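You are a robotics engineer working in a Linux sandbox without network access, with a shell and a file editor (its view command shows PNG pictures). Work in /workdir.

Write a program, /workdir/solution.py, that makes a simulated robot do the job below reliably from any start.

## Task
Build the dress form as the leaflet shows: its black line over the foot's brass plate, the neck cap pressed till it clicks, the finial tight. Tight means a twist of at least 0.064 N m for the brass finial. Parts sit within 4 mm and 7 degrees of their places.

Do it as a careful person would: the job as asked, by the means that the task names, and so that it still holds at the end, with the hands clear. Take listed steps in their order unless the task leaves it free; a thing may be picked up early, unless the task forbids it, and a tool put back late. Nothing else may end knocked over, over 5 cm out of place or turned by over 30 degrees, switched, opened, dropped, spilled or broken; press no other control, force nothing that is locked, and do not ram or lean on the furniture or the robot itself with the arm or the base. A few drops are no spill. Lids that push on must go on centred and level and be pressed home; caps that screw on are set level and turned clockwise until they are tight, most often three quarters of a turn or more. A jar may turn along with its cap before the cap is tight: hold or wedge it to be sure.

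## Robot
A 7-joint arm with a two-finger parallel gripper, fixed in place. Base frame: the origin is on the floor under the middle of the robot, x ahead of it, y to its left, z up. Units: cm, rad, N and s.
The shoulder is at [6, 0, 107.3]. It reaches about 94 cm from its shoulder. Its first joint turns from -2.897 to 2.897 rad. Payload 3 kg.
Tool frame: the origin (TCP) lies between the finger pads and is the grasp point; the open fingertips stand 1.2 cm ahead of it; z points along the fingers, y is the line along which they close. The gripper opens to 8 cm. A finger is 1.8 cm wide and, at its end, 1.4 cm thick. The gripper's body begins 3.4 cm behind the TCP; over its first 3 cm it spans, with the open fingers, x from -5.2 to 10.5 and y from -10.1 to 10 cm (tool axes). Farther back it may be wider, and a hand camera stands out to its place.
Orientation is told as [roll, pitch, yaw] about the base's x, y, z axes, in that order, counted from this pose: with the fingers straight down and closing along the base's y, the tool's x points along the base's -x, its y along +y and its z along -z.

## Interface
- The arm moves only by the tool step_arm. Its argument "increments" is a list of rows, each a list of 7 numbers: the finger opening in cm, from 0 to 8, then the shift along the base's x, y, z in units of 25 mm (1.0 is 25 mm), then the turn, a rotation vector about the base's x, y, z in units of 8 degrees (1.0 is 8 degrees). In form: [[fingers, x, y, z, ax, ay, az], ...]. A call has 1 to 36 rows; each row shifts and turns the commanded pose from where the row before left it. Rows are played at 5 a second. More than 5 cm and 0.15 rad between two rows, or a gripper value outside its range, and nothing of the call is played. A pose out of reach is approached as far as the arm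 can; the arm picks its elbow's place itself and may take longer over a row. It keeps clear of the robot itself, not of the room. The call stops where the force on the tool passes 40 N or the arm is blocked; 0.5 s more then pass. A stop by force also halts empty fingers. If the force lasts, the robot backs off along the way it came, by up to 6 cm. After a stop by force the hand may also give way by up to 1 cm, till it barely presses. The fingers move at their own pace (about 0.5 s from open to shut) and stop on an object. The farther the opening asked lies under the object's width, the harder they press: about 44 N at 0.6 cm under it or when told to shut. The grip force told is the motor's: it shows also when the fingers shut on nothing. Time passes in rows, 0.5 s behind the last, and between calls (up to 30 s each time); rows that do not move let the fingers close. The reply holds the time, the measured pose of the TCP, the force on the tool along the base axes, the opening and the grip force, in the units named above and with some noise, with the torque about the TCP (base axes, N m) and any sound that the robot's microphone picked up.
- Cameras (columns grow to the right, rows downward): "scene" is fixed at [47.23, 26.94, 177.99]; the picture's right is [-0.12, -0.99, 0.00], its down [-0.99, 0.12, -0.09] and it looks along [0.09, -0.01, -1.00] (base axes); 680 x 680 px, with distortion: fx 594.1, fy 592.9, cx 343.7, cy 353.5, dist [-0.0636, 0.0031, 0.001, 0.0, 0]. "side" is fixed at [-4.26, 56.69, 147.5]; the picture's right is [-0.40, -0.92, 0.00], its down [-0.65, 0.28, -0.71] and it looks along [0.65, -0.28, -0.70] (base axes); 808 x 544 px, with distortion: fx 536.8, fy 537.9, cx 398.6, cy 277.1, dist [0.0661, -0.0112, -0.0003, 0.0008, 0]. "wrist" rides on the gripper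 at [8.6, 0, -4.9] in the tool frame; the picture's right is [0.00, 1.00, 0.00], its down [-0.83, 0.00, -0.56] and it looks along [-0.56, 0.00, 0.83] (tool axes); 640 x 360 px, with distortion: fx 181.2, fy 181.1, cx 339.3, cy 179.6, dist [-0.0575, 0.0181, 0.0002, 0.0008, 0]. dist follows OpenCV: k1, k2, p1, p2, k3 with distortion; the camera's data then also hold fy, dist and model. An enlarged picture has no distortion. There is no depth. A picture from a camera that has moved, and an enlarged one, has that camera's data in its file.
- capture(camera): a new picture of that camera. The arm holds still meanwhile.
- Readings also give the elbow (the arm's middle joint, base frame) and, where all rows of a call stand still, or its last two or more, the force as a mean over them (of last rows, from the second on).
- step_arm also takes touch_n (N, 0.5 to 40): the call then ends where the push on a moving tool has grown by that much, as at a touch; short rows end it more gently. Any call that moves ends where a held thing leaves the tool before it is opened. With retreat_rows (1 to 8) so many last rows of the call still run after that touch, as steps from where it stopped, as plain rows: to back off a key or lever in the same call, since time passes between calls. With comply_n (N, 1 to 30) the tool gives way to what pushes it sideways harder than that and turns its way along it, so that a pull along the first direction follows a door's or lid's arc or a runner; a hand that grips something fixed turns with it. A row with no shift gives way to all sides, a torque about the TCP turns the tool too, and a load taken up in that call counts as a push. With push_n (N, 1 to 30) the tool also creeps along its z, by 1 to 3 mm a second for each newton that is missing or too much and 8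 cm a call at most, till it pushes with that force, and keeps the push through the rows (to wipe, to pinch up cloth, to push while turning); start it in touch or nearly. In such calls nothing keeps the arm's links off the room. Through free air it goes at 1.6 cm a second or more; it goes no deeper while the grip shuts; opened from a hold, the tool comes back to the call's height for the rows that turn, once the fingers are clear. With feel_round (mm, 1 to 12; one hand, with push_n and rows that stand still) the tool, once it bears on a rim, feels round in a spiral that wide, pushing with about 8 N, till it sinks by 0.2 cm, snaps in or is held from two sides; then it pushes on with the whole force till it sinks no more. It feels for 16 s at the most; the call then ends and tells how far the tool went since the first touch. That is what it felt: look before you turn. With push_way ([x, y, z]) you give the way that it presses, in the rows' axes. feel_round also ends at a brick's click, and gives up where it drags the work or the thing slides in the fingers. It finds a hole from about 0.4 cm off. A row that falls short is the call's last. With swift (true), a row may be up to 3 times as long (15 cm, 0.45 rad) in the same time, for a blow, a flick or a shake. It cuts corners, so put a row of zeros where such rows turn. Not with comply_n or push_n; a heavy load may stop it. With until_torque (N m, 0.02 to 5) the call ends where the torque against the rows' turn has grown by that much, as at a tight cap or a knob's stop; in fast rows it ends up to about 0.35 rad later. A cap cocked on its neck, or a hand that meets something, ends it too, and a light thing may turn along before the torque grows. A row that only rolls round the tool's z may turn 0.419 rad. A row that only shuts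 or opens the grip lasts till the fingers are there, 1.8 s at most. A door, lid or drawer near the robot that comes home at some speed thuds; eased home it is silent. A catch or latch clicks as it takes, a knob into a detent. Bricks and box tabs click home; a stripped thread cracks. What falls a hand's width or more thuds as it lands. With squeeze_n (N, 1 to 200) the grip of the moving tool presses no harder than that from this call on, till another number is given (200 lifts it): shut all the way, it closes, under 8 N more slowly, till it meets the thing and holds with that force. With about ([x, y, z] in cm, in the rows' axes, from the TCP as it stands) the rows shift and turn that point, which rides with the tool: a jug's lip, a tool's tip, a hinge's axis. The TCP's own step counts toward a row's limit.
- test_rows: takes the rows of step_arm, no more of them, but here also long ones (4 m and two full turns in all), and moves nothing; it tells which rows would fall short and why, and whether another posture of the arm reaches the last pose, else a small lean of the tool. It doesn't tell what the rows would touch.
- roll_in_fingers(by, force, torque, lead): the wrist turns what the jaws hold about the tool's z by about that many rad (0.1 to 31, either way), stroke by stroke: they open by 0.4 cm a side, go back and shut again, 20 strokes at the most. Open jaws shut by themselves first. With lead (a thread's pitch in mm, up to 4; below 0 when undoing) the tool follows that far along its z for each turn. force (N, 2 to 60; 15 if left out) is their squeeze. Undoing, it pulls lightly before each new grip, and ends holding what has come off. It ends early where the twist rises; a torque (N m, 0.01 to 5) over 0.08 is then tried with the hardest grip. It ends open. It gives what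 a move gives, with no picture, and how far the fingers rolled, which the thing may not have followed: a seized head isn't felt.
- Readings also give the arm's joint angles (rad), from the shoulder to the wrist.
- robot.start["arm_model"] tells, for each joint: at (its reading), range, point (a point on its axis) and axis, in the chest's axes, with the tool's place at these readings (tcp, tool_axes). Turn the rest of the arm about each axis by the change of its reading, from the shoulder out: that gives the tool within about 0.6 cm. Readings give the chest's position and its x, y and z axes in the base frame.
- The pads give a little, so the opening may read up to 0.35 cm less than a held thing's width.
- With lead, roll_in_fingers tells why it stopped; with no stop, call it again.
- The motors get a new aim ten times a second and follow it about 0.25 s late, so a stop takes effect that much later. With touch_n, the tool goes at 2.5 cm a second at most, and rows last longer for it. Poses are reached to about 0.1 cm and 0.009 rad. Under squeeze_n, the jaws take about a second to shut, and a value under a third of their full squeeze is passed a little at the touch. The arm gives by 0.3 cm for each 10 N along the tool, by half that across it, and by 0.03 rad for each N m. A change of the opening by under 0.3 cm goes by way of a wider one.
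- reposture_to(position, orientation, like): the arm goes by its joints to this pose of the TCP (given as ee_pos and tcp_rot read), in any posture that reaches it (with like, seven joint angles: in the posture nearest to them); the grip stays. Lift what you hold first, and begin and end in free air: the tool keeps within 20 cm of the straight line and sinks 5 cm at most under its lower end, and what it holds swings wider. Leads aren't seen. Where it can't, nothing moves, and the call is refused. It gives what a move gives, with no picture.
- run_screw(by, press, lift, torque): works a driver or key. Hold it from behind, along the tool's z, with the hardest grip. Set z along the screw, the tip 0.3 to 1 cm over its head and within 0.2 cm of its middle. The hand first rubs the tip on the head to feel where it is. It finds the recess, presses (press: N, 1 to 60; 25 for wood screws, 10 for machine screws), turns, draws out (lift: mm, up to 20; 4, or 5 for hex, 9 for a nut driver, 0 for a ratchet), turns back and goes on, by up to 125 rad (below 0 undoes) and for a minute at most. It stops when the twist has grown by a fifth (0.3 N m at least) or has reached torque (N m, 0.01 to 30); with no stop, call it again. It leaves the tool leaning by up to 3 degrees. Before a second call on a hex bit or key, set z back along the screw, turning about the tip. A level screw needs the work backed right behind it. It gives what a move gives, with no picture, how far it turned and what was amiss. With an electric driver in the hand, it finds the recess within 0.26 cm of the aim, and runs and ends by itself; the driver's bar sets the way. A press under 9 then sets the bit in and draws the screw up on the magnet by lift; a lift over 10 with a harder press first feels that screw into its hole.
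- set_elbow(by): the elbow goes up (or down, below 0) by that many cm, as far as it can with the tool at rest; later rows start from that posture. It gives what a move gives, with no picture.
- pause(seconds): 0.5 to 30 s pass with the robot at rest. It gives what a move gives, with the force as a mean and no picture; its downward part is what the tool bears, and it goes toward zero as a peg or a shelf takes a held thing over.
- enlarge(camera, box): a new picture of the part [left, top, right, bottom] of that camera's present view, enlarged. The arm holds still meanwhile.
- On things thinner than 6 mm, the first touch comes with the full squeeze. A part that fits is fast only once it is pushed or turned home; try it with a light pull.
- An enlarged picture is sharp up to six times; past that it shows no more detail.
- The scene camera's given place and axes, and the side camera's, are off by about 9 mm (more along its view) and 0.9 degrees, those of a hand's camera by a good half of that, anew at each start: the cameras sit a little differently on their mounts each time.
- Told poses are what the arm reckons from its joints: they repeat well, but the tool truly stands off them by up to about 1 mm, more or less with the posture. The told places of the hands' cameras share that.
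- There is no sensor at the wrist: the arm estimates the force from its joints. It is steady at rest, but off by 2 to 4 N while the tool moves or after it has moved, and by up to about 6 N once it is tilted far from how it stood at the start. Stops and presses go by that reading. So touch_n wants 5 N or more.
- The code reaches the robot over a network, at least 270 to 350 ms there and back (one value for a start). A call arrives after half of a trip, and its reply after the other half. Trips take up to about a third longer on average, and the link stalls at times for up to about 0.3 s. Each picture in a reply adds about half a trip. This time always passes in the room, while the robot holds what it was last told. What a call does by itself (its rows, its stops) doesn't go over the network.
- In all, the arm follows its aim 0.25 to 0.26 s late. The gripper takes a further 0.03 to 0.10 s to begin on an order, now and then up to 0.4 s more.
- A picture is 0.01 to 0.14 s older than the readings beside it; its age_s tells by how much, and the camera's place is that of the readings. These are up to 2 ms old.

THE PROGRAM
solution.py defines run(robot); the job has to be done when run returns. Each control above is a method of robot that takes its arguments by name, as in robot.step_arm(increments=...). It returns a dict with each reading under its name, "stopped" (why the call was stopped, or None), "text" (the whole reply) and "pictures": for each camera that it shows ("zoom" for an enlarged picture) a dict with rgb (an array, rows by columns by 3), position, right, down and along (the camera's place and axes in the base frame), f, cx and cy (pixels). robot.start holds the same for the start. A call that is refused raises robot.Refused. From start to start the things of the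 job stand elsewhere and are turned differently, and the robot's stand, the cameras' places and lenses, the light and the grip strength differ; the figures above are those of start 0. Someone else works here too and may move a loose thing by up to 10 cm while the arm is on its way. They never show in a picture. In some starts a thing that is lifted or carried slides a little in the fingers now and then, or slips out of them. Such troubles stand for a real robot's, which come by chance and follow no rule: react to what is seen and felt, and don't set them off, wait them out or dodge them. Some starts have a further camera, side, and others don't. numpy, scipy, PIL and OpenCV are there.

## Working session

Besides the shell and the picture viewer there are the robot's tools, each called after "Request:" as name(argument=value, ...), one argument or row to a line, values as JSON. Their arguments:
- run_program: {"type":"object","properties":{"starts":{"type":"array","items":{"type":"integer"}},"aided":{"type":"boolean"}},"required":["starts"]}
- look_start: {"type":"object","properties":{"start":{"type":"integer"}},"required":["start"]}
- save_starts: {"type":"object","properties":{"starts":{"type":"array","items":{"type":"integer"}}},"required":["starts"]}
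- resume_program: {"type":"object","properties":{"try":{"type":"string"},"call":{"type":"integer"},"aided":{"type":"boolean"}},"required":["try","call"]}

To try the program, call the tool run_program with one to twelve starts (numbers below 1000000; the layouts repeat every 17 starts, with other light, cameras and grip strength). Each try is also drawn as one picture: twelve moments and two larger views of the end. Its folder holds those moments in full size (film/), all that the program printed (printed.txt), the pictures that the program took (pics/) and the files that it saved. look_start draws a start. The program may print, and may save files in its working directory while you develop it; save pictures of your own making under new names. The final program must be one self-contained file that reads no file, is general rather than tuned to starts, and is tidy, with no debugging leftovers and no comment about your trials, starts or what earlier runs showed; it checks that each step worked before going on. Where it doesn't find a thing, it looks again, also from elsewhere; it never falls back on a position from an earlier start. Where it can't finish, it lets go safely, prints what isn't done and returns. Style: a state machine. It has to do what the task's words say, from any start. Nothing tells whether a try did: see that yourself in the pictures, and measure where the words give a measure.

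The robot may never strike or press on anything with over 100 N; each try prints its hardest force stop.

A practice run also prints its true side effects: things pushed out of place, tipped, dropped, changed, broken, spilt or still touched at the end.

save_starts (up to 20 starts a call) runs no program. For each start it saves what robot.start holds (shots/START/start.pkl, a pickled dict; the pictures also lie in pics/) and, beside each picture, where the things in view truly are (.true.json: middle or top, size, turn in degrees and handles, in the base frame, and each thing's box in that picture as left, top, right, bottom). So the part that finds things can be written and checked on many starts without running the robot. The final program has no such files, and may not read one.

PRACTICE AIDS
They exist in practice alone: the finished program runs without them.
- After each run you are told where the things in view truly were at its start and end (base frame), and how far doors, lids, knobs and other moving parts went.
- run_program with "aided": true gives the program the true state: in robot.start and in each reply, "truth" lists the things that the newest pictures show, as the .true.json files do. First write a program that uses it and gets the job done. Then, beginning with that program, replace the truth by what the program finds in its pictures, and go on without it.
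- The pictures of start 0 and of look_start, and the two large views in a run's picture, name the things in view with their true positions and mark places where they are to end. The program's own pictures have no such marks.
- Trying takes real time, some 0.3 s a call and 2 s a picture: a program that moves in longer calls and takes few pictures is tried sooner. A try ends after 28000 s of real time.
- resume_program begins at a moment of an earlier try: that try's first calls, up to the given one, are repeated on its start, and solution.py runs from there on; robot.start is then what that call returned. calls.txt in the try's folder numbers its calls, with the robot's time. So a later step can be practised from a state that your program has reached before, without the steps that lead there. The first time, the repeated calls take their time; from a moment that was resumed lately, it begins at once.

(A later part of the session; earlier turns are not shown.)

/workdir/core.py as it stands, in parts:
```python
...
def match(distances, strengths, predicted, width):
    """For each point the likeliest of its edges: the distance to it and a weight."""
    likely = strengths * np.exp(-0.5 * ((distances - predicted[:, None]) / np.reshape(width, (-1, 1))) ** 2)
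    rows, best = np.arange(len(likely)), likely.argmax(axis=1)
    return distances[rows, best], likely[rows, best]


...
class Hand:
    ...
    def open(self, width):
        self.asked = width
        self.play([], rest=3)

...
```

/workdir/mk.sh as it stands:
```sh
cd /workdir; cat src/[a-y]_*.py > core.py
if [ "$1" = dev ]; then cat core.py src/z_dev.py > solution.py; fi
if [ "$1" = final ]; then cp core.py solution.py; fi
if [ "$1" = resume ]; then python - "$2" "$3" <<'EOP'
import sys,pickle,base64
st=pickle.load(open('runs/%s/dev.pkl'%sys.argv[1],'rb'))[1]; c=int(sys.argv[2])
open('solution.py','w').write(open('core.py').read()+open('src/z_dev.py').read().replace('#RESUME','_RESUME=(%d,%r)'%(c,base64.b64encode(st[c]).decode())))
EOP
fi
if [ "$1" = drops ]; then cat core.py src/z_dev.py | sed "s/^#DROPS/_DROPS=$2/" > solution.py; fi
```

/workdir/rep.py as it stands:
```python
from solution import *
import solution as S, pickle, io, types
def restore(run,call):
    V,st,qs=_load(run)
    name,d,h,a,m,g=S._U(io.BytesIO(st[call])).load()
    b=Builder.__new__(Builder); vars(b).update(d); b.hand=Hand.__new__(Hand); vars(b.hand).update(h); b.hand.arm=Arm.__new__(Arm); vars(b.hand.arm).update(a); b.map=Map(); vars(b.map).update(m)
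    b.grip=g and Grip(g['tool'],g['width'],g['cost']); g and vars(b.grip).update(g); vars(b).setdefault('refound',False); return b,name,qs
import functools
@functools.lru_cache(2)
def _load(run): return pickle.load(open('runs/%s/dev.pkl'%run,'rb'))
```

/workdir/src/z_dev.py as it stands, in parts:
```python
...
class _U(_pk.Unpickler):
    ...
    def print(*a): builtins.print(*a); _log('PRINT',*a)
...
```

```bash
cd /workdir && for s in 172; do echo "=== $s"; awk '/neck cap, carry: the arm was stopped: FORCED/{f=1} f' runs/026_start$s/log.txt | grep -v "^     #\|RECOVER\|CHOOSE\|creep" | cut -c1-170 | head -70; done; cat t28.py
```

```text
=== 172
PRINT neck cap, carry: the arm was stopped: FORCED DROP
== #586 t=1246 real 1517 INSPECT shoulder section  j3 -0.01 dq 0.02 
   recognise shoulder section 0.75 [0.75] moved [ 0.06 -0.07 -0.05] err [ 0.01  0.03 -0.08] yaw 0.5 tilt 0.3/0 cpu 0.3
   rightway 1.84 err [ 0.01  0.03 -0.08] yaw 0.5 tilt 0.3/0
   recognise shoulder section 0.73 [0.72 0.74] moved [-0.05  0.07  0.05] err [-0.02  0.08 -0.03] yaw 0.1 tilt 0.2/0 cpu 0.4
   rightway 1.72 err [-0.02  0.08 -0.03] yaw 0.1 tilt 0.2/0
== #592 t=1256 real 1528 SEEK neck cap  j3 -0.04 dq 0.04 
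   located neck cap [57.8  16.92 74.44] tilt 0 err [ 1.8   0.52 -0.31] yaw 0.0 tilt 0.3/0
== #608 t=1272 real 1559 INSPECT neck cap  j3 -0.07 dq 0.09 
   recognise neck cap 0.92 [0.92] moved [-0.09 -0.02  0.28] err [-0.    0.07 -0.04] yaw 0.0 tilt 0.7/0 cpu 0.1
   recognise neck cap 0.91 [0.91 0.9 ] moved [ 0.03 -0.06  0.05] err [0.01 0.01 0.02] yaw 0.0 tilt 0.3/0 cpu 0.2
== #615 t=1299 real 1574 PLAN neck cap  j3 -0.01 dq 0.02 
== #615 t=1299 real 1576 GRASP neck cap  j3 -0.01 dq 0.02 grip pitch 36 cost 2.4
   fit grasp neck cap [0.91] moved [ 0.04 -0.03  0.  ] -0.0 err [ 0.05 -0.02  0.02] yaw 0.0 tilt 0.2/0
== #624 t=1323 real 1596 CARRY neck cap  j3 0.09 dq 0.04 
   in_hand 0.86 shift [ 0.06  0.08 -0.03] turn [-0.09  0.48 -0.38] err [ 0.07 -0.02 -0.03] yaw 0.0 tilt 0.8/1
PRINT neck cap, carry: the arm was stopped: stopped in row 17: the held thing left the tool; the commanded pose is now the measured one
== #628 t=1332 real 1607 INSPECT shoulder section  j3 0.07 dq 0.06 
   recognise shoulder section 0.75 [0.75] moved [ 0.03 -0.03 -0.01] err [ 0.    0.06 -0.05] yaw 0.4 tilt 0.2/0 cpu 0.3
   rightway 1.89 err [ 0.    0.06 -0.05] yaw 0.4 tilt 0.2/0
   recognise shoulder section 0.72 [0.71 0.73] moved [-0.    0.    0.01] err [-0.01  0.07 -0.03] yaw 0.3 tilt 0.5/0 cpu 0.4
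   rightway 1.75 err [-0.01  0.07 -0.03] yaw 0.3 tilt 0.5/0
== #634 t=1341 real 1619 SEEK neck cap  j3 -0.12 dq 0.13 
   located neck cap [54.76 22.22 76.21] tilt 139 err [1.65 0.48 0.35] yaw 0.0 tilt 138.9/137
== #651 t=1358 real 1658 INSPECT neck cap  j3 0.01 dq 0.01 
   recognise neck cap 0.92 [0.92] moved [ 0.03 -0.06 -0.3 ] err [-0.06 -0.01  0.06] yaw 0.0 tilt 138.0/137 cpu 1.3
   recognise neck cap 0.90 [0.91 0.9 ] moved [ 0.1   0.09 -0.1 ] err [ 0.02  0.09 -0.04] yaw 0.0 tilt 138.1/137 cpu 2.1
== #657 t=1384 real 1682 PLAN neck cap  j3 -0.00 dq 0.01 
== #657 t=1384 real 1684 INSPECT neck cap  j3 -0.00 dq 0.01 
   recognise neck cap 0.96 [0.96] moved [ 0.06 -0.16  0.23] err [ 0.1  -0.06  0.2 ] yaw 0.0 tilt 137.3/137 cpu 1.5
   recognise neck cap 0.83 [0.74 0.92] moved [-0.07  0.14 -0.2 ] err [ 0.01  0.07 -0.01] yaw 0.0 tilt 137.9/137 cpu 2.6
== #661 t=1397 real 1700 PLAN neck cap  j3 0.12 dq 0.12 
== #661 t=1397 real 1703 INSPECT neck cap  j3 0.12 dq 0.12 
   recognise neck cap 0.78 [0.78] moved [-0.17 -0.05 -0.18] err [-0.12  0.02 -0.18] yaw 0.0 tilt 136.8/137 cpu 2.0
   recognise neck cap 0.80 [0.92 0.68] moved [0.14 0.03 0.16] err [-0.02  0.05 -0.03] yaw 0.0 tilt 137.9/137 cpu 2.8
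== #665 t=1411 real 1724 PLAN neck cap  j3 0.03 dq 0.02 
== #665 t=1411 real 1727 INSPECT neck cap  j3 0.03 dq 0.02 
   recognise neck cap 0.95 [0.95] moved [ 0.09 -0.13  0.21] err [ 0.09 -0.07  0.19] yaw 0.0 tilt 137.2/137 cpu 2.0
   recognise neck cap 0.83 [0.74 0.93] moved [-0.07  0.13 -0.19] err [ 0.01  0.06 -0.01] yaw 0.0 tilt 137.8/137 cpu 2.8
== #669 t=1425 real 1747 PLAN neck cap  j3 0.14 dq 0.14 
== #669 t=1425 real 1749 INSPECT neck cap  j3 0.14 dq 0.14 
   recognise neck cap 0.81 [0.81] moved [-0.17 -0.02 -0.17] err [-0.13  0.04 -0.17] yaw 0.0 tilt 136.8/137 cpu 1.9
   recognise neck cap 0.80 [0.91 0.69] moved [0.15 0.04 0.17] err [-0.01  0.08 -0.01] yaw 0.0 tilt 138.0/137 cpu 3.0
== #673 t=1439 real 1769 PLAN neck cap  j3 0.01 dq 0.00 
== #673 t=1439 real 1772 INSPECT neck cap  j3 0.01 dq 0.00 
   recognise neck cap 0.95 [0.95] moved [ 0.1  -0.13  0.22] err [ 0.11 -0.05  0.22] yaw 0.0 tilt 137.1/137 cpu 2.0
   recognise neck cap 0.89 [0.9  0.88] moved [-0.09  0.15 -0.25] err [ 0.01  0.08 -0.05] yaw 0.0 tilt 138.4/137 cpu 2.8
== #677 t=1453 real 1792 PLAN neck cap  j3 0.15 dq 0.13 
== #677 t=1453 real 1794 INSPECT neck cap  j3 0.15 dq 0.13 
   recognise neck cap 0.90 [0.9] moved [-0.52 -0.38  0.4 ] err [-0.29 -0.36  0.43] yaw 0.0 tilt 133.3/137 cpu 1.8
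   recognise neck cap 0.90 [0.92 0.88] moved [ 0.52  0.34 -0.37] err [ 0.01  0.04 -0.02] yaw 0.0 tilt 138.3/137 cpu 2.7
== #681 t=1467 real 1813 PLAN neck cap  j3 0.04 dq 0.03 
== #681 t=1467 real 1816 INSPECT neck cap  j3 0.04 dq 0.03 
   recognise neck cap 0.96 [0.96] moved [ 0.08 -0.12  0.2 ] err [ 0.1  -0.07  0.19] yaw 0.0 tilt 137.1/137 cpu 1.9
   recognise neck cap 0.90 [0.9 0.9] moved [-0.07  0.13 -0.2 ] err [ 0.02  0.05 -0.02] yaw 0.0 tilt 138.0/137 cpu 2.6
== #685 t=1481 real 1835 PLAN neck cap  j3 0.19 dq 0.17 
== #685 t=1481 real 1837 INSPECT neck cap  j3 0.19 dq 0.17 
   recognise neck cap 0.91 [0.91] moved [-0.07 -0.03  0.06] err [-0.03 -0.    0.03] yaw 0.0 tilt 138.8/137 cpu 1.6
   recognise neck cap 0.90 [0.92 0.89] moved [ 0.06  0.05 -0.06] err [ 0.    0.07 -0.02] yaw 0.0 tilt 138.1/137 cpu 2.4
== #689 t=1494 real 1855 PLAN neck cap  j3 0.00 dq 0.01 
== #689 t=1494 real 1857 INSPECT neck cap  j3 0.00 dq 0.01 
   recognise neck cap 0.96 [0.96] moved [ 0.08 -0.13  0.19] err [ 0.09 -0.06  0.18] yaw 0.0 tilt 137.3/137 cpu 1.6
   recognise neck cap 0.91 [0.9  0.92] moved [-0.07  0.13 -0.19] err [ 0.02  0.07 -0.02] yaw 0.0 tilt 137.7/137 cpu 2.4
== #693 t=1506 real 1874 PLAN neck cap  j3 0.14 dq 0.12 
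== #693 t=1506 real 1876 INSPECT neck cap  j3 0.14 dq 0.12 
   recognise neck cap 0.91 [0.91] moved [-0.06 -0.06  0.07] err [-0.03 -0.01  0.04] yaw 0.0 tilt 138.7/137 cpu 1.5
   recognise neck cap 0.90 [0.93 0.87] moved [ 0.07  0.05 -0.07] err [ 0.01  0.06 -0.02] yaw 0.0 tilt 137.7/137 cpu 2.2
== #697 t=1519 real 1893 PLAN neck cap  j3 0.03 dq 0.03 
== #697 t=1519 real 1895 INSPECT neck cap  j3 0.03 dq 0.03 
   recognise neck cap 0.96 [0.96] moved [ 0.07 -0.13  0.23] err [ 0.09 -0.07  0.21] yaw 0.0 tilt 137.3/137 cpu 1.3
from rep import *
import sys
np.set_printoptions(precision=2,suppress=True,linewidth=200)
V,st,_=pickle.load(open('runs/%s/dev.pkl'%sys.argv[1],'rb'))
c=max(k for k in st if k<=int(sys.argv[2]))
b,name,qs=restore(sys.argv[1],c); p=b.part; print(c,name,p.name); fr=b.map[p]; room=b.room(p)
im=np.full((700,700,3),255,np.uint8); m=apply(fr,p.shape.middle)
def px(P): return [(int(350-(q[1]-m[1])*15),int(350-(q[0]-m[0])*15)) for q in P]
for t,f in sorted(b.map.places().items(),key=lambda x:x[0] not in BOARDS):
    for q in px(apply(f,t.shape.cloud)): cv2.circle(im,q,1,(0,0,255) if t is p else (200,200,200) if t in BOARDS else (0,0,0),-1)
cv2.imwrite('v/t28.png',im)
for f in ((fr,fr@POST_END_FOR_END) if p is POST else (fr,)):
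 for ways in (grips_of,pinches_of):
  rows=[]
  for g in ways(p,f):
    load=apply(inverse(g.tool),p.shape.cloud); t=f@g.tool
    gaps,j,spare=room.gaps([t,backed_off(t),cleared(backed_off(t)),cleared(t,load)],g.opening)
    rows.append((gaps.min(),'p%.0f w%.1f o%.1f'%(g.pitch/DEG,g.width,g.opening),t[:3,3],gaps,spare.min().round(2),distances_to(finger_blocks(g.opening)+GRIPPER_BODY,apply(inverse(t),room.points))))
  print(ways.__name__,len(rows))
  for r in sorted(rows,key=lambda r:-r[0]-.01*r[-1].min())[:3]: print('  ',*r[1:])
```

```bash
cd /workdir && sh mk.sh dev && for a in "026_start173 292" "026_start186 159" "026_start172 657"; do python t28.py $a; cp v/t28.png "v/t28_$(echo $a | cut -c10-12).png"; done; python -c "
import cv2,numpy as np
cv2.imwrite('v/t28.png',cv2.resize(np.hstack([cv2.imread('v/t28_%d.png'%s) for s in (173,186,172)]),None,fx=0.7,fy=0.7,interpolation=cv2.INTER_AREA))"
```

```text
292 INSPECT waist section
grips_of 18
   p-84 w2.3 o4.5 [46.12 23.   76.82] [-0.8  0.   0.   0. ] 0.42 [1.14 2.65 1.78 1.42 0.   4.11]
   p-84 w2.3 o3.2 [46.12 23.   76.82] [-0.8  0.   0.   0. ] 0.42 [1.01 2.62 1.55 1.49 0.   4.11]
   p84 w2.3 o4.5 [46.12 23.   76.82] [-0.8   0.    0.26  0.  ] 0.29 [1.78 1.42 1.14 2.65 0.   0.  ]
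pinches_of 14
   p-136 w6.8 o7.8 [44.19 24.69 76.86] [0.   0.   0.08 0.  ] 0.13 [0.33 0.51 0.6  2.44 0.   1.07]
   p-64 w6.8 o7.8 [44.6  25.09 77.37] [0. 0. 0. 0.] 0.98 [0.44 0.   1.15 1.69 0.   1.13]
   p136 w6.8 o7.8 [44.19 24.69 76.86] [0.   0.   0.29 0.  ] 0.13 [0.6  2.44 0.33 0.51 0.   1.13]
159 INSPECT post
grips_of 28
   p84 w1.8 o4.0 [76.67 28.09 75.55] [0.   0.38 1.   1.  ] 0.15 [3.15 3.55 0.   1.65 3.9  0.  ]
   p84 w1.8 o2.7 [76.67 28.09 75.55] [0.   0.38 1.   1.  ] 0.15 [2.5  2.99 0.   1.62 3.9  0.  ]
   p90 w1.8 o4.0 [76.58 28.   75.47] [0.   0.94 1.   1.  ] 0.13 [3.15 3.55 0.   1.64 4.1  0.01]
pinches_of 14
   p-114 w1.7 o2.7 [75.27 26.65 75.65] [0. 1. 1. 1.] 0.78 [0.   1.22 2.51 2.79 2.65 0.  ]
   p-102 w1.7 o2.7 [75.27 26.65 75.55] [0. 1. 1. 1.] 0.76 [0.   1.4  2.51 2.87 3.44 1.92]
   p-90 w1.7 o2.7 [75.27 26.65 75.39] [0. 1. 1. 1.] 0.68 [0.   1.49 2.51 2.92 3.99 3.99]
grips_of 32
   p-108 w1.8 o4.0 [73.96 25.4  75.67] [0.   0.93 1.   1.  ] 0.17 [3.16 3.48 0.   1.47 3.17 1.04]
   p-108 w1.8 o2.7 [73.96 25.4  75.67] [0.   0.93 1.   1.  ] 0.17 [2.51 2.9  0.   1.44 3.17 1.04]
   p-102 w1.8 o4.0 [73.96 25.4  75.61] [0. 1. 1. 1.] 0.16 [3.16 3.52 0.   1.55 3.52 1.55]
pinches_of 13
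   p66 w1.8 o2.8 [75.3  26.73 75.64] [0. 1. 1. 1.] 0.78 [0.   1.21 2.61 2.87 2.64 0.  ]
   p78 w1.8 o2.8 [75.3  26.73 75.53] [0. 1. 1. 1.] 0.76 [0.   1.39 2.61 2.95 3.42 1.92]
   p90 w1.8 o2.8 [75.3  26.73 75.37] [0. 1. 1. 1.] 0.68 [0.   1.47 2.61 2.99 3.97 3.97]
657 INSPECT neck cap
grips_of 84
   p138 w2.9 o5.1 [53.48 22.41 75.53] [-1. -1. -1. -1.] -1.0 [0.   0.   2.05 2.35 0.   0.  ]
   p138 w2.9 o3.8 [53.48 22.41 75.53] [-1. -1. -1. -1.] -1.0 [0.  0.  2.2 2.6 0.  0. ]
   p144 w2.9 o5.1 [53.48 22.41 75.61] [-1. -1. -1. -1.] -1.0 [0.   0.   2.1  2.28 0.   0.  ]
pinches_of 168
   p-173 w2.8 o3.8 [53.34 22.21 75.8 ] [0.   0.58 0.21 0.  ] 0.61 [0.   1.18 2.14 1.62 0.   0.  ]
   p-171 w2.9 o3.9 [53.3 22.2 75.8] [0.   0.86 0.47 0.  ] 0.7 [0.   1.82 1.7  2.01 0.   0.  ]
   p-166 w2.9 o3.9 [53.31 22.17 75.8 ] [0.   1.   0.82 0.  ] 0.82 [0.31 2.39 1.27 2.5  0.   0.  ]
```

View /workdir/v/t28.png

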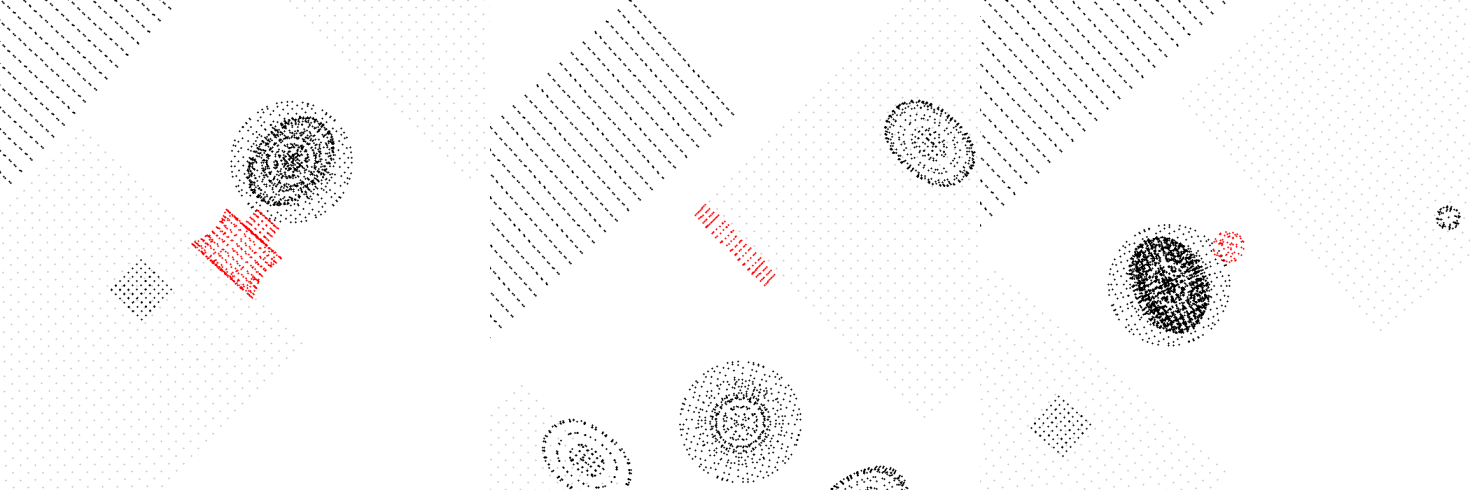

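```bash
cd /workdir && cat > t31.py <<'EOF'
import glob,re
for f in sorted(glob.glob('runs/0*/log.txt')):
    L=open(f).read().split('\n')
    for i,l in enumerate(L):
        m=re.match(r'PRINT (neck cap|finial), \w+: .*(left the|FORCED)',l)
        if m:
            pos=[x for x in L[max(i-4,0):i] if 'step_arm' in x]
            loc=[x for x in L[i:] if x.startswith('   located '+m[1]) or x.startswith('   recognise '+m[1])][:1]
            g=[x for x in L[:i] if 'GRASP' in x][-1]
            print(f[5:17],m[1][:4],m[2][:4],re.search(r'\[.*?\]',pos[-1])[0] if pos else '',g[g.find('grip'):][:14],'->',loc[0][11+len(m[1]):][:34] if loc else '')
EOF
python t31.py
```

```text
018_start125 neck left [81.83, 7.46, 84.55] grip pitch 24  ->  [85.67 11.06 76.22] tilt 140 err 
021_start153 neck FORC [58.12, 10.23, 89.17] grip pitch -0  ->  [59.94 10.37 74.36] tilt 0 err [1
021_start153 fini FORC [80.33, 23.53, 102.56] grip pitch 36  ->  [85.58 20.14 74.39] tilt 1 err [ 
021_start154 fini FORC [74.79, 39.25, 102.17] grip pitch 24  ->  [73.62 35.54 74.4 ] tilt 0 err [-
021_start155 fini FORC [75.2, 14.29, 84.65] grip pitch -0  ->  [72.61 16.98 74.38] tilt 0 err [-
021_start156 neck FORC [61.04, 8.34, 84.96] grip pitch 24  ->  [54.8   9.59 74.37] tilt 2 err [-
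021_start156 fini FORC [60.16, 6.53, 99.87] grip pitch 0 c ->  [65.81 -5.3  74.56] tilt 28 err [
021_start156 fini left [58.13, -1.74, 94.05] grip pitch -60 ->  [63.12 -5.78 74.55] tilt 28 err [
021_start156 fini left [58.86, -2.33, 91.49] grip pitch -60 ->  [64.78 -6.53 75.65] tilt 102 err 
021_start157 fini FORC [26.08, 38.53, 95.6] grip pitch 0 c ->  [20.41 44.75 74.57] tilt 30 err [
021_start159 fini FORC [73.04, 34.17, 84.68] grip pitch -0  ->  [73.04 31.7  74.36] tilt 1 err [-
021_start159 neck FORC [80.11, 15.16, 93.08] grip pitch 24  ->  [82.54 16.07 76.12] tilt 140 err 
021_start162 fini FORC [77.57, 3.39, 84.75] grip pitch 0 c ->  [80.06 -0.13 76.95] tilt 164 err 
021_start162 neck FORC [64.55, 4.47, 90.38] grip pitch 36  ->  [63.49 -3.32 74.51] tilt 17 err [
021_start164 neck FORC [73.27, 8.6, 86.71] grip pitch -0  ->  [73.05 10.57 74.34] tilt 1 err [-
021_start164 fini FORC [56.18, 8.65, 95.54] grip pitch -0  ->  [55.99 10.54 74.36] tilt 0 err [-
021_start166 fini FORC [85.51, 9.32, 85.12] grip pitch 24  ->  [82.55 17.8  75.34] tilt 90 err [
021_start167 neck FORC [73.75, 23.14, 96.1] grip pitch 12  ->  [69.6  16.39 76.14] tilt 139 err 
025_start170 neck FORC [58.87, 12.11, 95.26] grip pitch 0 c ->  [57.84 11.06 74.34] tilt 1 err [-
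025_start170 fini FORC [89.53, 21.19, 87.67] grip pitch 36  ->  [90.89 22.61 74.38] tilt 0 err [ 
025_start171 fini FORC [57.87, 46.04, 84.95] grip pitch -12 ->  [63.59 40.95 74.42] tilt 2 err [-
025_start171 neck FORC [62.2, 23.62, 91.46] grip pitch -0  ->  [60.1  20.22 74.29] tilt 2 err [-
025_start175 neck FORC [60.45, 2.23, 88.27] grip pitch -0  ->  [58.28 -3.13 74.41] tilt 1 err [-
025_start176 neck FORC [82.1, 9.9, 89.34] grip pitch 36  ->  [82.9  10.77 76.24] tilt 145 err 
025_start176 neck left [61.7, 10.11, 84.7] grip pitch -11 ->  [62.5  12.95 76.16] tilt 138 err 
025_start178 fini FORC [67.45, 40.12, 84.65] grip pitch -0  ->  [70.27 41.77 74.39] tilt 1 err [ 
025_start180 neck FORC [62.62, 2.7, 84.58] grip pitch -12 ->  [62.43  2.54 74.41] tilt 1 err [ 
025_start180 neck left [64.96, 8.69, 84.74] grip pitch -24 ->  [67.49 18.16 76.19] tilt 141 err 
025_start183 neck FORC [74.88, 12.26, 85.57] grip pitch 24  ->  [79.13 10.28 74.46] tilt 1 err [ 
025_start184 neck FORC [76.71, 14.98, 87.7] grip pitch 0 c ->  [77.28  9.09 74.39] tilt 1 err [-
025_start184 fini FORC [49.79, 22.49, 90.14] grip pitch -0  ->  [18.88 -9.81 74.42] tilt 16 err [
025_start185 neck FORC [57.18, 41.87, 84.45] grip pitch -0  ->  [58.02 40.12 74.39] tilt 0 err [ 
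025_start185 fini FORC [43.0, 21.09, 90.08] grip pitch -0  ->  [44.52 19.17 74.37] tilt 13 err [
026_start172 neck FORC [56.07, 17.37, 101.76] grip pitch 36  ->  [57.8  16.92 74.44] tilt 0 err [ 
026_start172 neck left [56.63, 20.65, 103.93] grip pitch 36  ->  [54.76 22.22 76.21] tilt 139 err 
026_start176 fini left [66.9, 29.39, 84.7] grip pitch -0  ->  [82.77 28.88 75.35] tilt 88 err [
026_start176 neck FORC [76.3, 6.35, 95.06] grip pitch 24  ->  [79.57  3.88 74.42] tilt 1 err [ 
026_start180 neck FORC [62.62, 2.69, 84.48] grip pitch -12 ->  [55.93 -0.82 76.09] tilt 139 err 
026_start180 neck left [30.83, 46.33, 100.99] grip pitch -71 -> 
026_start187 neck FORC [58.94, 12.21, 95.41] grip pitch -0  ->  [58.38 11.75 74.39] tilt 0 err [0
026_start188 fini FORC [57.75, 45.89, 84.9] grip pitch -12 ->  [62.52 41.03 74.38] tilt 1 err [-
026_start194 neck FORC [61.31, 21.38, 100.86] grip pitch 0 c ->  [56.12 17.88 74.29] tilt 1 err [-
026_start194 fini FORC [68.35, 8.36, 98.41] grip pitch -0  ->  [65.    2.39 76.96] tilt 176 err 
026_start196 neck FORC [64.39, 4.37, 90.43] grip pitch 24  ->  [61.09 -1.5  76.08] tilt 138 err 
026_start196 neck left [18.17, 44.46, 110.3] grip pitch 114 -> 
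026_start198 neck FORC [73.21, 8.85, 86.73] grip pitch 0 c ->  [74.77  8.68 74.4 ] tilt 2 err [ 
026_start198 fini FORC [56.2, 8.81, 93.96] grip pitch -0  ->  [57.44  8.61 74.36] tilt 1 err [ 
026_start199 fini FORC [50.3, 12.9, 92.85] grip pitch 0 c ->  [49.55 11.82 74.37] tilt 2 err [-
```

```bash
cd /workdir && awk '/== .* GRASP finial/{n++} n>=3' runs/026_start176/log.txt | grep -v "RECOVER\|CHOOSE\|rightway" | cut -c1-230 | head -75
```

```text
== #543 t=1127 real 1374 GRASP finial  j3 0.06 dq 0.06 grip pitch 72 cost 4.0
   fit grasp finial [0.89] moved [-0.03 -0.02 -0.01] 0.3 err [-0.12  0.05 -0.05] yaw 0.0 tilt 90.3/90
     #549 step_arm {'touch_n': 6} [24.77, 52.64, 76.37] F [-0.1, 3.4, 0.9] open 4.4 
   creep from [-0.12 -0.91  2.86] to [ 0.09  0.01 -0.03] turn [ 0.12  0.06 -0.17]
     #550 step_arm {'squeeze_n': 40} [24.77, 52.64, 76.39] F [-0.1, 3.1, 0.5] open 2.15 
== #551 t=1149 real 1388 CARRY finial  j3 0.16 dq 0.17 
   in_hand 0.87 shift [0.15 0.03 0.  ] turn [-0.1   1.07  1.44] err [-0.   -0.06 -0.04] yaw 0.0 tilt 89.3/90
== #557 t=1163 real 1404 SEAT finial  j3 -0.08 dq 0.10 
   in_hand 0.85 shift [ 0.06  0.01 -0.03] turn [-0.08 -0.18 -0.57] err [ 0.01 -0.13  0.02] yaw 0.0 tilt 0.6/2
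   fit seat neck cap [0.9] moved [ 0.07 -0.07  0.  ] 0.0 err [ 0.01 -0.11 -0.07] yaw 0.0 tilt 0.6/0
     #565 step_arm {'touch_n': 6} [58.75, 35.82, 106.75] F [0.9, 1.9, 2.2] open 2.15 stopped in row 8: the force on the tool changed by as much as was asked; the commanded pose now lies on the row's line, as far along as the tool 
   creep from [0.   0.01 1.14] to [-0.08  0.01  0.77] turn [-0.06  0.47  0.03]
     #566 step_arm {'push_n': 10} [58.81, 35.82, 106.71] F [0.1, 2.4, 10.5] open 2.15 
     #567 step_arm {'push_n': 10, 'feel_round': 4} [58.73, 35.99, 106.69] F [1.7, 2.7, 7.8] open 2.15 the tool went since the first touch: [-0.09, 0.16, -0.03]
PRINT finial, seat: it did not go onto its seat
== #568 t=1195 real 1463 CARRY finial  j3 -0.07 dq 0.08 
   in_hand 0.89 shift [ 0.04  0.01 -0.  ] turn [-0.07  0.7  -0.14] err [ 0.   -0.07  0.03] yaw 0.0 tilt 0.6/0
== #570 t=1198 real 1467 SEAT finial  j3 -0.07 dq 0.09 
   in_hand 0.86 shift [-0.03  0.01  0.03] turn [-0.05  0.54 -0.27] err [ 0.06 -0.1  -0.04] yaw 0.0 tilt 0.9/1
   fit seat neck cap [0.14] moved [-0.05  0.18  0.03] 0.0 err [-5.84  5.97 -6.14] yaw 0.0 tilt 0.6/1
== #572 t=1198 real 1470 REFIND finial  j3 -0.07 dq 0.09 
   recognise neck cap 0.22 [0.22] moved [1.21 1.54 0.12] err [ -0.78   3.03 -12.5 ] yaw 0.0 tilt 14.4/101 cpu 0.1
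   recognise neck cap 0.18 [0.21 0.16] moved [3.17 1.96 0.09] err [  1.24   0.21 -12.63] yaw 0.0 tilt 28.2/101 cpu 0.2
== #577 t=1209 real 1486 CARRY finial staging j3 -0.01 dq 0.00 
   in_hand 0.88 shift [-0.03  0.    0.02] turn [-0.02 -0.09 -0.09] err [-0.09 -0.01 -0.15] yaw 0.0 tilt 99.8/101
== #582 t=1219 real 1502 PUT_ASIDE finial staging j3 0.04 dq 0.03 lean 30
   in_hand 0.86 shift [ 0.4   0.   -0.23] turn [-0.05 -0.09 -0.93] err [ 0.03 -0.09 -0.16] yaw 0.0 tilt 30.1/34
     #584 step_arm {} [28.03, 54.89, 79.25] F [1.1, -0.9, 1.2] open 2.15 heard: pop | stops so far: 1, the hardest at 59 N | stopped in row 10: the force on the tool passed its limit at 59 N (the readings are from after the stop);
PRINT finial, put_aside: the arm was stopped: stopped in row 10: the force on the tool passed its limit at 59 N (the readings are from after the stop); the commanded pose is now the measured one
== #585 t=1225 real 1511 CARRY finial staging j3 0.04 dq 0.03 
   in_hand 0.87 shift [ 0.25 -0.   -0.38] turn [ -0.16 -42.4   -0.57] err [0.03 0.02 0.04] yaw 0.0 tilt 76.6/77
== #594 t=1247 real 1547 PUT_ASIDE finial staging j3 -0.09 dq 0.12 lean 36
   in_hand 0.87 shift [ 0.02 -0.01 -0.01] turn [-0.04 -0.26  0.28] err [-0.17 -0.09  0.01] yaw 0.0 tilt 35.9/36
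     #597 step_arm {'touch_n': 6} [63.54, 9.97, 79.44] F [-1.2, 3.9, 1.9] open 2.15 stops so far: 1, the hardest at 59 N
   creep from [-0.05  0.03  1.04] to [ 0.01 -0.04  0.  ] turn [-0.09 -0.21  0.03]
== #599 t=1257 real 1560 INSPECT neck cap  j3 -0.04 dq 0.08 
   recognise neck cap 0.20 [0.2] moved [-1.48 -2.06 -0.15] err [-7.18 23.63 27.73] yaw 0.0 tilt 15.4/96 cpu 0.1
   recognise neck cap 0.28 [0.43 0.13] moved [-0.01 -3.47 -0.2 ] err [-6.07 22.32 27.6 ] yaw 0.0 tilt 27.5/96 cpu 0.2
   find_form 0.49 err [ 26.7  -20.59  23.59] yaw -60.0 tilt 0.8/106
PRINT neck cap, inspect: it is not where it was thought to be
== #615 t=1287 real 1586 SEEK neck cap  j3 -0.04 dq 0.05 
   located neck cap [64.03 10.06 75.79] tilt 96 err [ 0.29  0.31 -0.52] yaw 0.0 tilt 96.1/96
   located finial [65.46 14.07 74.58] tilt 29 err [ 0.46  0.55 -0.29] yaw 0.0 tilt 29.0/96
== #628 t=1297 real 1617 INSPECT neck cap  j3 0.01 dq 0.01 
   recognise neck cap 0.81 [0.81] moved [ 0.03 -0.11  0.51] err [-0.16 -0.04 -0.03] yaw 0.0 tilt 97.0/96 cpu 1.0
   recognise neck cap 0.81 [0.85 0.77] moved [-0.04  0.07  0.03] err [-0.2   0.03  0.01] yaw 0.0 tilt 96.2/96 cpu 1.6
== #640 t=1336 real 1643 PLAN neck cap  j3 0.06 dq 0.07 
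== #640 t=1336 real 1646 GRASP neck cap  j3 0.06 dq 0.07 grip pitch -78 cost 4.0
   fit grasp neck cap [0.88] moved [0.04 0.   0.03] 0.1 err [-0.16  0.03  0.04] yaw 0.0 tilt 96.2/96
     #645 step_arm {'touch_n': 6} [64.1, 11.0, 76.41] F [1.4, -1.1, 0.7] open 5.07 stops so far: 1, the hardest at 59 N
   creep from [0.35 0.86 2.83] to [ 0.02  0.07 -0.06] turn [-0.06  0.3  -0.11]
     #646 step_arm {'squeeze_n': 40} [64.05, 11.0, 76.4] F [-0.5, 1.1, 0.1] open 2.77 stops so far: 1, the hardest at 59 N
== #647 t=1355 real 1662 CARRY neck cap  j3 0.04 dq 0.05 
   in_hand 0.88 shift [ 0.12  0.05 -0.05] turn [-0.17  0.15  1.53] err [-0.14 -0.05 -0.05] yaw 0.0 tilt 96.6/97
== #653 t=1366 real 1679 SEAT neck cap  j3 0.19 dq 0.17 
   in_hand 0.90 shift [ 0.01  0.01 -0.  ] turn [-0.01 -0.11  0.01] err [ 0.04 -0.1  -0.14] yaw 0.0 tilt 0.3/0
   fit seat shoulder section [0.11] moved [-0.06 -0.09 -0.  ] -0.1 err [ 26.76 -20.82  23.51] yaw -62.6 tilt 0.2/106
== #655 t=1366 real 1683 REFIND neck cap  j3 0.19 dq 0.17 
   recognise shoulder section 0.31 [0.31] moved [-2.77  4.57  0.19] err [ 24.22 -16.67  23.64] yaw 15.5 tilt 11.5/106 cpu 0.2
   recognise shoulder section 0.22 [0.25 0.18] moved [ 0.12 -0.07  0.13] err [ 26.85 -20.72  23.64] yaw 119.8 tilt 1.7/106 cpu 0.3
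== #659 t=1375 real 1703 CARRY neck cap staging j3 0.07 dq 0.06 
   in_hand 0.92 shift [ 0.02  0.   -0.  ] turn [ 0.01  1.62 -0.5 ] err [-0.07 -0.15 -0.06] yaw 0.0 tilt 49.6/50
== #663 t=1384 real 1723 PUT_ASIDE neck cap staging j3 -0.07 dq 0.02 lean 54
   in_hand 0.89 shift [ 0.02 -0.   -0.  ] turn [ 0.    0.12 -0.15] err [-0.16 -0.16 -0.03] yaw 0.0 tilt 54.0/55
     #666 step_arm {'touch_n': 6} [26.99, 54.44, 76.81] F [-0.4, 2.2, 2.3] open 2.77 stops so far: 1, the hardest at 59 N | stopped in row 11: the force on the tool changed by as much as was asked; the commanded pose now lies on t
   creep from [0.07 0.02 2.17] to [-0.09  0.03  1.16] turn [-0.18 -0.12  0.25]
== #668 t=1393 real 1740 INSPECT shoulder section  j3 -0.15 dq 0.07 
   recognise shoulder section 0.30 [0.3] moved [-2.47 -1.61 -0.11] err [ 24.8  -21.95  23.34] yaw -101.2 tilt 11.7/106 cpu 0.3
   recognise shoulder section 0.20 [0.28 0.12] moved [ 0.02  1.22 -0.02] err [ 26.8  -19.9   23.46] yaw 165.3 tilt 7.6/106 cpu 0.4
   find_form 0.78 err [-0.18 -0.08  0.03] yaw -1.5 tilt 0.4/0
PRINT shoulder section, inspect: it is not where it was thought to be
== #677 t=1414 real 1764 SEEK shoulder section  j3 0.12 dq 0.13 
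   located shoulder section [35.44 59.03 77.63] tilt 106 err [0.93 0.64 0.02] yaw -1.9 tilt 106.0/106
   located finial [34.18 -5.8  74.4 ] tilt 15 err [  5.83 -61.45  -2.36] yaw 0.0 tilt 15.5/52
== #690 t=1424 real 1812 INSPECT shoulder section  j3 0.00 dq 0.00 
```

```bash
cd /workdir && awk '/== #690/{n++} n>=1' runs/026_start176/log.txt | grep "^==\|PRINT\|push_n\|roll_in\|located" | grep -v "RECOVER\|CHOOSE\|rightway" | cut -c1-150 | awk '{printf "%s\n",$0}' | sed 's/j3 [-0-9.]* dq [0-9.]*//' | head -120
```

```text
== #690 t=1424 real 1812 INSPECT shoulder section   
== #706 t=1482 real 1872 PLAN shoulder section   
== #706 t=1482 real 1874 GRASP shoulder section staging  grip pitch 84 cost 4.6
== #715 t=1504 real 1897 CARRY shoulder section staging  
== #736 t=1541 real 1956 PUT_ASIDE shoulder section staging  lean 12
== #741 t=1552 real 1973 INSPECT shoulder section   
== #750 t=1570 real 1997 PLAN shoulder section   
== #750 t=1570 real 1997 GRASP shoulder section   grip pitch 0 cost 0.0
== #756 t=1582 real 2012 CARRY shoulder section   
== #761 t=1592 real 2028 SEAT shoulder section   
== #771 t=1609 real 2060 INSPECT shoulder section   
== #775 t=1616 real 2070 INSPECT neck cap   
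== #781 t=1630 real 2087 PLAN neck cap   
== #781 t=1630 real 2090 GRASP neck cap   grip pitch -66 cost 3.9
== #789 t=1649 real 2109 CARRY neck cap   
== #794 t=1662 real 2133 SEAT neck cap   
== #804 t=1676 real 2159 INSPECT neck cap   
== #808 t=1683 real 2168 PRESS neck cap   
PRINT neck cap, press: the arm was stopped: stopped in row 2: the force on the tool passed its limit at 40 N (the readings are from after the stop); t
== #813 t=1696 real 2186 INSPECT neck cap   
== #817 t=1702 real 2194 PRESS neck cap   
PRINT neck cap, press: the arm was stopped: stopped in row 2: the force on the tool passed its limit at 43 N (the readings are from after the stop); t
== #822 t=1713 real 2210 INSPECT neck cap   
== #826 t=1719 real 2218 INSPECT finial   
PRINT finial, inspect: it is not where it was thought to be
== #838 t=1744 real 2247 SEEK finial   
   located finial [34.19 -6.8  74.4 ] tilt 15 err [-24.06 -42.85 -30.65] yaw 0.0 tilt 15.1/0
== #849 t=1753 real 2277 INSPECT finial   
PRINT finial, inspect: it is not where it was thought to be
== #857 t=1785 real 2302 SEEK finial   
   located finial
== #867 t=1795 real 2322 INSPECT finial   
PRINT finial, inspect: it is not where it was thought to be
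== #881 t=1830 real 2354 SEEK finial   
   located finial
== #895 t=1844 real 2389 INSPECT finial   
== #904 t=1875 real 2411 SCREW finial   
     #910 roll_in_fingers {'by': 8, 'force': 15, 'torque': 0.1, 'lead': 1.0} [58.23, 36.08, 106.46] F [0.9, 0.8, 0.8] open 3.51 stops so far: 3, the h
     #912 roll_in_fingers {'by': 8, 'force': 15, 'torque': 0.1, 'lead': 1.0} [58.41, 36.37, 106.44] F [0.4, 1.2, 0.3] open 3.51 stops so far: 3, the h
     #914 roll_in_fingers {'by': 8, 'force': 15, 'torque': 0.1, 'lead': 1.0} [58.33, 36.23, 106.34] F [1.3, 0.3, 0.5] open 3.51 stops so far: 3, the h
     #916 roll_in_fingers {'by': 8, 'force': 15, 'torque': 0.1, 'lead': 1.0} [58.42, 36.29, 106.3] F [0.7, -0.2, 1.3] open 3.51 stops so far: 3, the h
     #918 roll_in_fingers {'by': 8, 'force': 15, 'torque': 0.1, 'lead': 1.0} [58.27, 36.32, 106.27] F [0.5, 0.2, 1.3] open 3.55 stops so far: 3, the h
     #920 roll_in_fingers {'by': 8, 'force': 15, 'torque': 0.1, 'lead': 1.0} [58.32, 36.14, 106.23] F [0.6, 0.8, 0.2] open 3.55 stops so far: 3, the h
     #922 roll_in_fingers {'by': 8, 'force': 15, 'torque': 0.1, 'lead': 1.0} [58.31, 36.25, 106.21] F [0.3, 1.4, 0.2] open 3.51 stops so far: 3, the h
     #924 roll_in_fingers {'by': 8, 'force': 15, 'torque': 0.1, 'lead': 1.0} [58.25, 36.33, 106.07] F [0.8, 0.8, 3.2] open 3.55 stops so far: 3, the h
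== #927 t=2165 real 2933 INSPECT finial   
== #933 t=2174 real 2942 SCREW finial   
     #939 roll_in_fingers {'by': 8, 'force': 15, 'torque': 0.1, 'lead': 1.0} [58.28, 36.2, 106.43] F [1.4, 0.9, 0.7] open 3.51 stops so far: 3, the ha
     #941 roll_in_fingers {'by': 8, 'force': 15, 'torque': 0.1, 'lead': 1.0} [58.09, 36.08, 106.41] F [1.0, 1.4, 0.2] open 3.51 stops so far: 3, the h
     #943 roll_in_fingers {'by': 8, 'force': 15, 'torque': 0.1, 'lead': 1.0} [58.45, 36.17, 106.37] F [0.6, 2.6, -0.9] open 3.51 stops so far: 3, the 
     #945 roll_in_fingers {'by': 8, 'force': 15, 'torque': 0.1, 'lead': 1.0} [58.15, 36.35, 106.33] F [1.1, 1.8, 0.5] open 3.51 stops so far: 3, the h
     #947 roll_in_fingers {'by': 8, 'force': 15, 'torque': 0.1, 'lead': 1.0} [58.4, 36.12, 106.28] F [2.4, 1.4, 0.8] open 3.51 stops so far: 3, the ha
     #949 roll_in_fingers {'by': 8, 'force': 15, 'torque': 0.1, 'lead': 1.0} [58.17, 36.28, 106.21] F [1.0, 1.1, -0.5] open 3.55 stops so far: 3, the 
     #951 roll_in_fingers {'by': 8, 'force': 15, 'torque': 0.1, 'lead': 1.0} [58.21, 36.2, 106.16] F [1.4, 1.8, 1.1] open 3.51 stops so far: 3, the ha
     #953 roll_in_fingers {'by': 8, 'force': 15, 'torque': 0.1, 'lead': 1.0} [58.31, 36.25, 106.1] F [0.8, -0.2, -0.1] open 3.55 stops so far: 3, the 
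== #956 t=2462 real 3408 INSPECT finial   
== #962 t=2472 real 3416 SCREW finial   
     #968 roll_in_fingers {'by': 8, 'force': 15, 'torque': 0.1, 'lead': 1.0} [58.18, 36.32, 106.3] F [-0.6, 2.1, 0.4] open 3.51 stops so far: 3, the h
     #970 roll_in_fingers {'by': 8, 'force': 15, 'torque': 0.1, 'lead': 1.0} [58.25, 36.29, 106.25] F [1.0, 2.0, 0.8] open 3.51 stops so far: 3, the h
     #972 roll_in_fingers {'by': 8, 'force': 15, 'torque': 0.1, 'lead': 1.0} [58.26, 36.34, 106.26] F [0.9, 0.2, 1.7] open 3.51 stops so far: 3, the h
     #974 roll_in_fingers {'by': 8, 'force': 15, 'torque': 0.1, 'lead': 1.0} [58.19, 36.27, 106.2] F [0.0, 1.1, -0.6] open 3.51 stops so far: 3, the h
     #976 roll_in_fingers {'by': 8, 'force': 15, 'torque': 0.1, 'lead': 1.0} [58.16, 36.19, 106.21] F [1.0, 0.7, -0.2] open 3.55 stops so far: 3, the 
     #978 roll_in_fingers {'by': 8, 'force': 15, 'torque': 0.1, 'lead': 1.0} [58.15, 36.42, 106.14] F [-0.7, -0.4, 0.5] open 3.55 stops so far: 3, the
     #980 roll_in_fingers {'by': 8, 'force': 15, 'torque': 0.1, 'lead': 1.0} [58.28, 36.25, 106.04] F [0.2, 1.4, 0.1] open 3.51 stops so far: 3, the h
     #982 roll_in_fingers {'by': 8, 'force': 15, 'torque': 0.1, 'lead': 1.0} [58.3, 36.39, 106.04] F [1.2, 0.2, -1.0] open 3.55 stops so far: 3, the h
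== #985 t=2761 real 3873 INSPECT finial   
== #991 t=2770 real 3882 SCREW finial   
     #997 roll_in_fingers {'by': 8, 'force': 15, 'torque': 0.1, 'lead': 1.0} [58.23, 36.3, 106.4] F [1.3, 1.9, -0.1] open 3.51 stops so far: 3, the ha
     #999 roll_in_fingers {'by': 8, 'force': 15, 'torque': 0.1, 'lead': 1.0} [58.43, 36.2, 106.42] F [0.3, 1.8, 0.0] open 3.51 stops so far: 3, the ha
     #1001 roll_in_fingers {'by': 8, 'force': 15, 'torque': 0.1, 'lead': 1.0} [58.17, 36.32, 106.36] F [-1.6, 1.7, -0.8] open 3.51 stops so far: 3, th
     #1003 roll_in_fingers {'by': 8, 'force': 15, 'torque': 0.1, 'lead': 1.0} [58.17, 36.31, 106.31] F [0.1, 1.0, 0.3] open 3.51 stops so far: 3, the 
     #1005 roll_in_fingers {'by': 8, 'force': 15, 'torque': 0.1, 'lead': 1.0} [58.21, 36.32, 106.22] F [0.6, 2.1, 0.9] open 3.51 stops so far: 3, the 
     #1007 roll_in_fingers {'by': 8, 'force': 15, 'torque': 0.1, 'lead': 1.0} [58.28, 36.21, 106.24] F [-1.4, 1.3, 0.7] open 3.55 stops so far: 3, the
     #1009 roll_in_fingers {'by': 8, 'force': 15, 'torque': 0.1, 'lead': 1.0} [58.32, 36.22, 106.15] F [-0.6, 1.5, 1.1] open 3.51 stops so far: 3, the
     #1011 roll_in_fingers {'by': 8, 'force': 15, 'torque': 0.1, 'lead': 1.0} [58.29, 36.2, 106.11] F [-0.8, 1.8, 0.4] open 3.55 stops so far: 3, the 
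== #1014 t=3060 real 4376 INSPECT finial   
== #1020 t=3069 real 4388 SCREW finial   
     #1026 roll_in_fingers {'by': 8, 'force': 15, 'torque': 0.1, 'lead': 1.0} [58.1, 36.14, 106.35] F [0.0, 0.8, 1.7] open 3.51 stops so far: 3, the h
     #1028 roll_in_fingers {'by': 8, 'force': 15, 'torque': 0.1, 'lead': 1.0} [58.13, 36.26, 106.28] F [0.2, 0.8, 2.1] open 3.51 stops so far: 3, the 
     #1030 roll_in_fingers {'by': 8, 'force': 15, 'torque': 0.1, 'lead': 1.0} [58.22, 36.22, 106.17] F [0.9, 1.1, 2.4] open 3.55 stops so far: 3, the 
     #1032 roll_in_fingers {'by': 8, 'force': 15, 'torque': 0.1, 'lead': 1.0} [58.25, 36.28, 106.12] F [-0.8, 0.7, -0.9] open 3.55 stops so far: 3, th
     #1034 roll_in_fingers {'by': 8, 'force': 15, 'torque': 0.1, 'lead': 1.0} [58.23, 36.2, 106.09] F [1.8, 1.8, -0.1] open 3.55 stops so far: 3, the 
     #1036 roll_in_fingers {'by': 8, 'force': 15, 'torque': 0.1, 'lead': 1.0} [58.3, 36.21, 106.03] F [-0.3, 1.2, 1.4] open 3.55 stops so far: 3, the 
     #1038 roll_in_fingers {'by': 8, 'force': 15, 'torque': 0.1, 'lead': 1.0} [58.19, 36.22, 105.91] F [-0.9, 2.0, -0.3] open 3.51 stops so far: 3, th
     #1040 roll_in_fingers {'by': 8, 'force': 15, 'torque': 0.1, 'lead': 1.0} [58.13, 36.29, 105.92] F [-0.3, 1.9, 1.0] open 3.55 stops so far: 3, the
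== #1043 t=3357 real 4937 INSPECT finial   
== #1049 t=3366 real 4946 SCREW finial   
     #1055 roll_in_fingers {'by': 8, 'force': 15, 'torque': 0.1, 'lead': 1.0} [58.21, 36.18, 106.44] F [2.2, 1.1, 0.7] open 3.51 stops so far: 3, the 
     #1057 roll_in_fingers {'by': 8, 'force': 15, 'torque': 0.1, 'lead': 1.0} [58.15, 36.09, 106.36] F [1.7, 2.7, 0.0] open 3.51 stops so far: 3, the 
     #1059 roll_in_fingers {'by': 8, 'force': 15, 'torque': 0.1, 'lead': 1.0} [58.11, 36.2, 106.31] F [2.6, 3.1, 0.3] open 3.51 stops so far: 3, the h
     #1061 roll_in_fingers {'by': 8, 'force': 15, 'torque': 0.1, 'lead': 1.0} [58.18, 36.17, 106.26] F [0.4, 1.3, 1.5] open 3.55 stops so far: 3, the 
     #1063 roll_in_fingers {'by': 8, 'force': 15, 'torque': 0.1, 'lead': 1.0} [57.93, 36.21, 106.18] F [-0.2, 0.8, 1.6] open 3.51 stops so far: 3, the
     #1065 roll_in_fingers {'by': 8, 'force': 15, 'torque': 0.1, 'lead': 1.0} [58.09, 36.14, 106.11] F [1.1, 3.8, 0.7] open 3.55 stops so far: 3, the 
     #1067 roll_in_fingers {'by': 8, 'force': 15, 'torque': 0.1, 'lead': 1.0} [58.16, 36.21, 106.08] F [0.5, 0.8, 0.3] open 3.55 stops so far: 3, the 
     #1069 roll_in_fingers {'by': 8, 'force': 15, 'torque': 0.1, 'lead': 1.0} [58.04, 36.24, 105.95] F [0.3, 2.4, 1.9] open 3.51 stops so far: 3, the 
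== #1072 t=3655 real 5542 INSPECT finial   
== #1078 t=3664 real 5551 SCREW finial   
     #1084 roll_in_fingers {'by': 8, 'force': 15, 'torque': 0.1, 'lead': 1.0} [58.12, 36.24, 106.31] F [-1.0, 1.9, 0.8] open 3.51 stops so far: 3, the
     #1086 roll_in_fingers {'by': 8, 'force': 15, 'torque': 0.1, 'lead': 1.0} [58.31, 36.3, 106.3] F [-0.5, 1.1, 1.0] open 3.51 stops so far: 3, the h
     #1088 roll_in_fingers {'by': 8, 'force': 15, 'torque': 0.1, 'lead': 1.0} [58.18, 36.09, 106.24] F [-0.1, 2.2, 1.3] open 3.51 stops so far: 3, the
     #1090 roll_in_fingers {'by': 8, 'force': 15, 'torque': 0.1, 'lead': 1.0} [58.11, 36.27, 106.28] F [0.6, 1.1, -0.3] open 3.51 stops so far: 3, the
     #1092 roll_in_fingers {'by': 8, 'force': 15, 'torque': 0.1, 'lead': 1.0} [58.18, 36.3, 106.28] F [0.0, 0.3, 0.4] open 3.51 stops so far: 3, the h
     #1094 roll_in_fingers {'by': 8, 'force': 15, 'torque': 0.1, 'lead': 1.0} [58.09, 36.1, 106.24] F [-0.3, 2.2, 0.1] open 3.55 stops so far: 3, the 
     #1096 roll_in_fingers {'by': 8, 'force': 15, 'torque': 0.1, 'lead': 1.0} [58.08, 36.07, 106.19] F [1.9, 3.1, 0.2] open 3.55 stops so far: 3, the 
     #1098 roll_in_fingers {'by': 8, 'force': 15, 'torque': 0.1, 'lead': 1.0} [58.21, 36.2, 106.14] F [1.4, 2.1, 0.8] open 3.51 stops so far: 3, the h
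```

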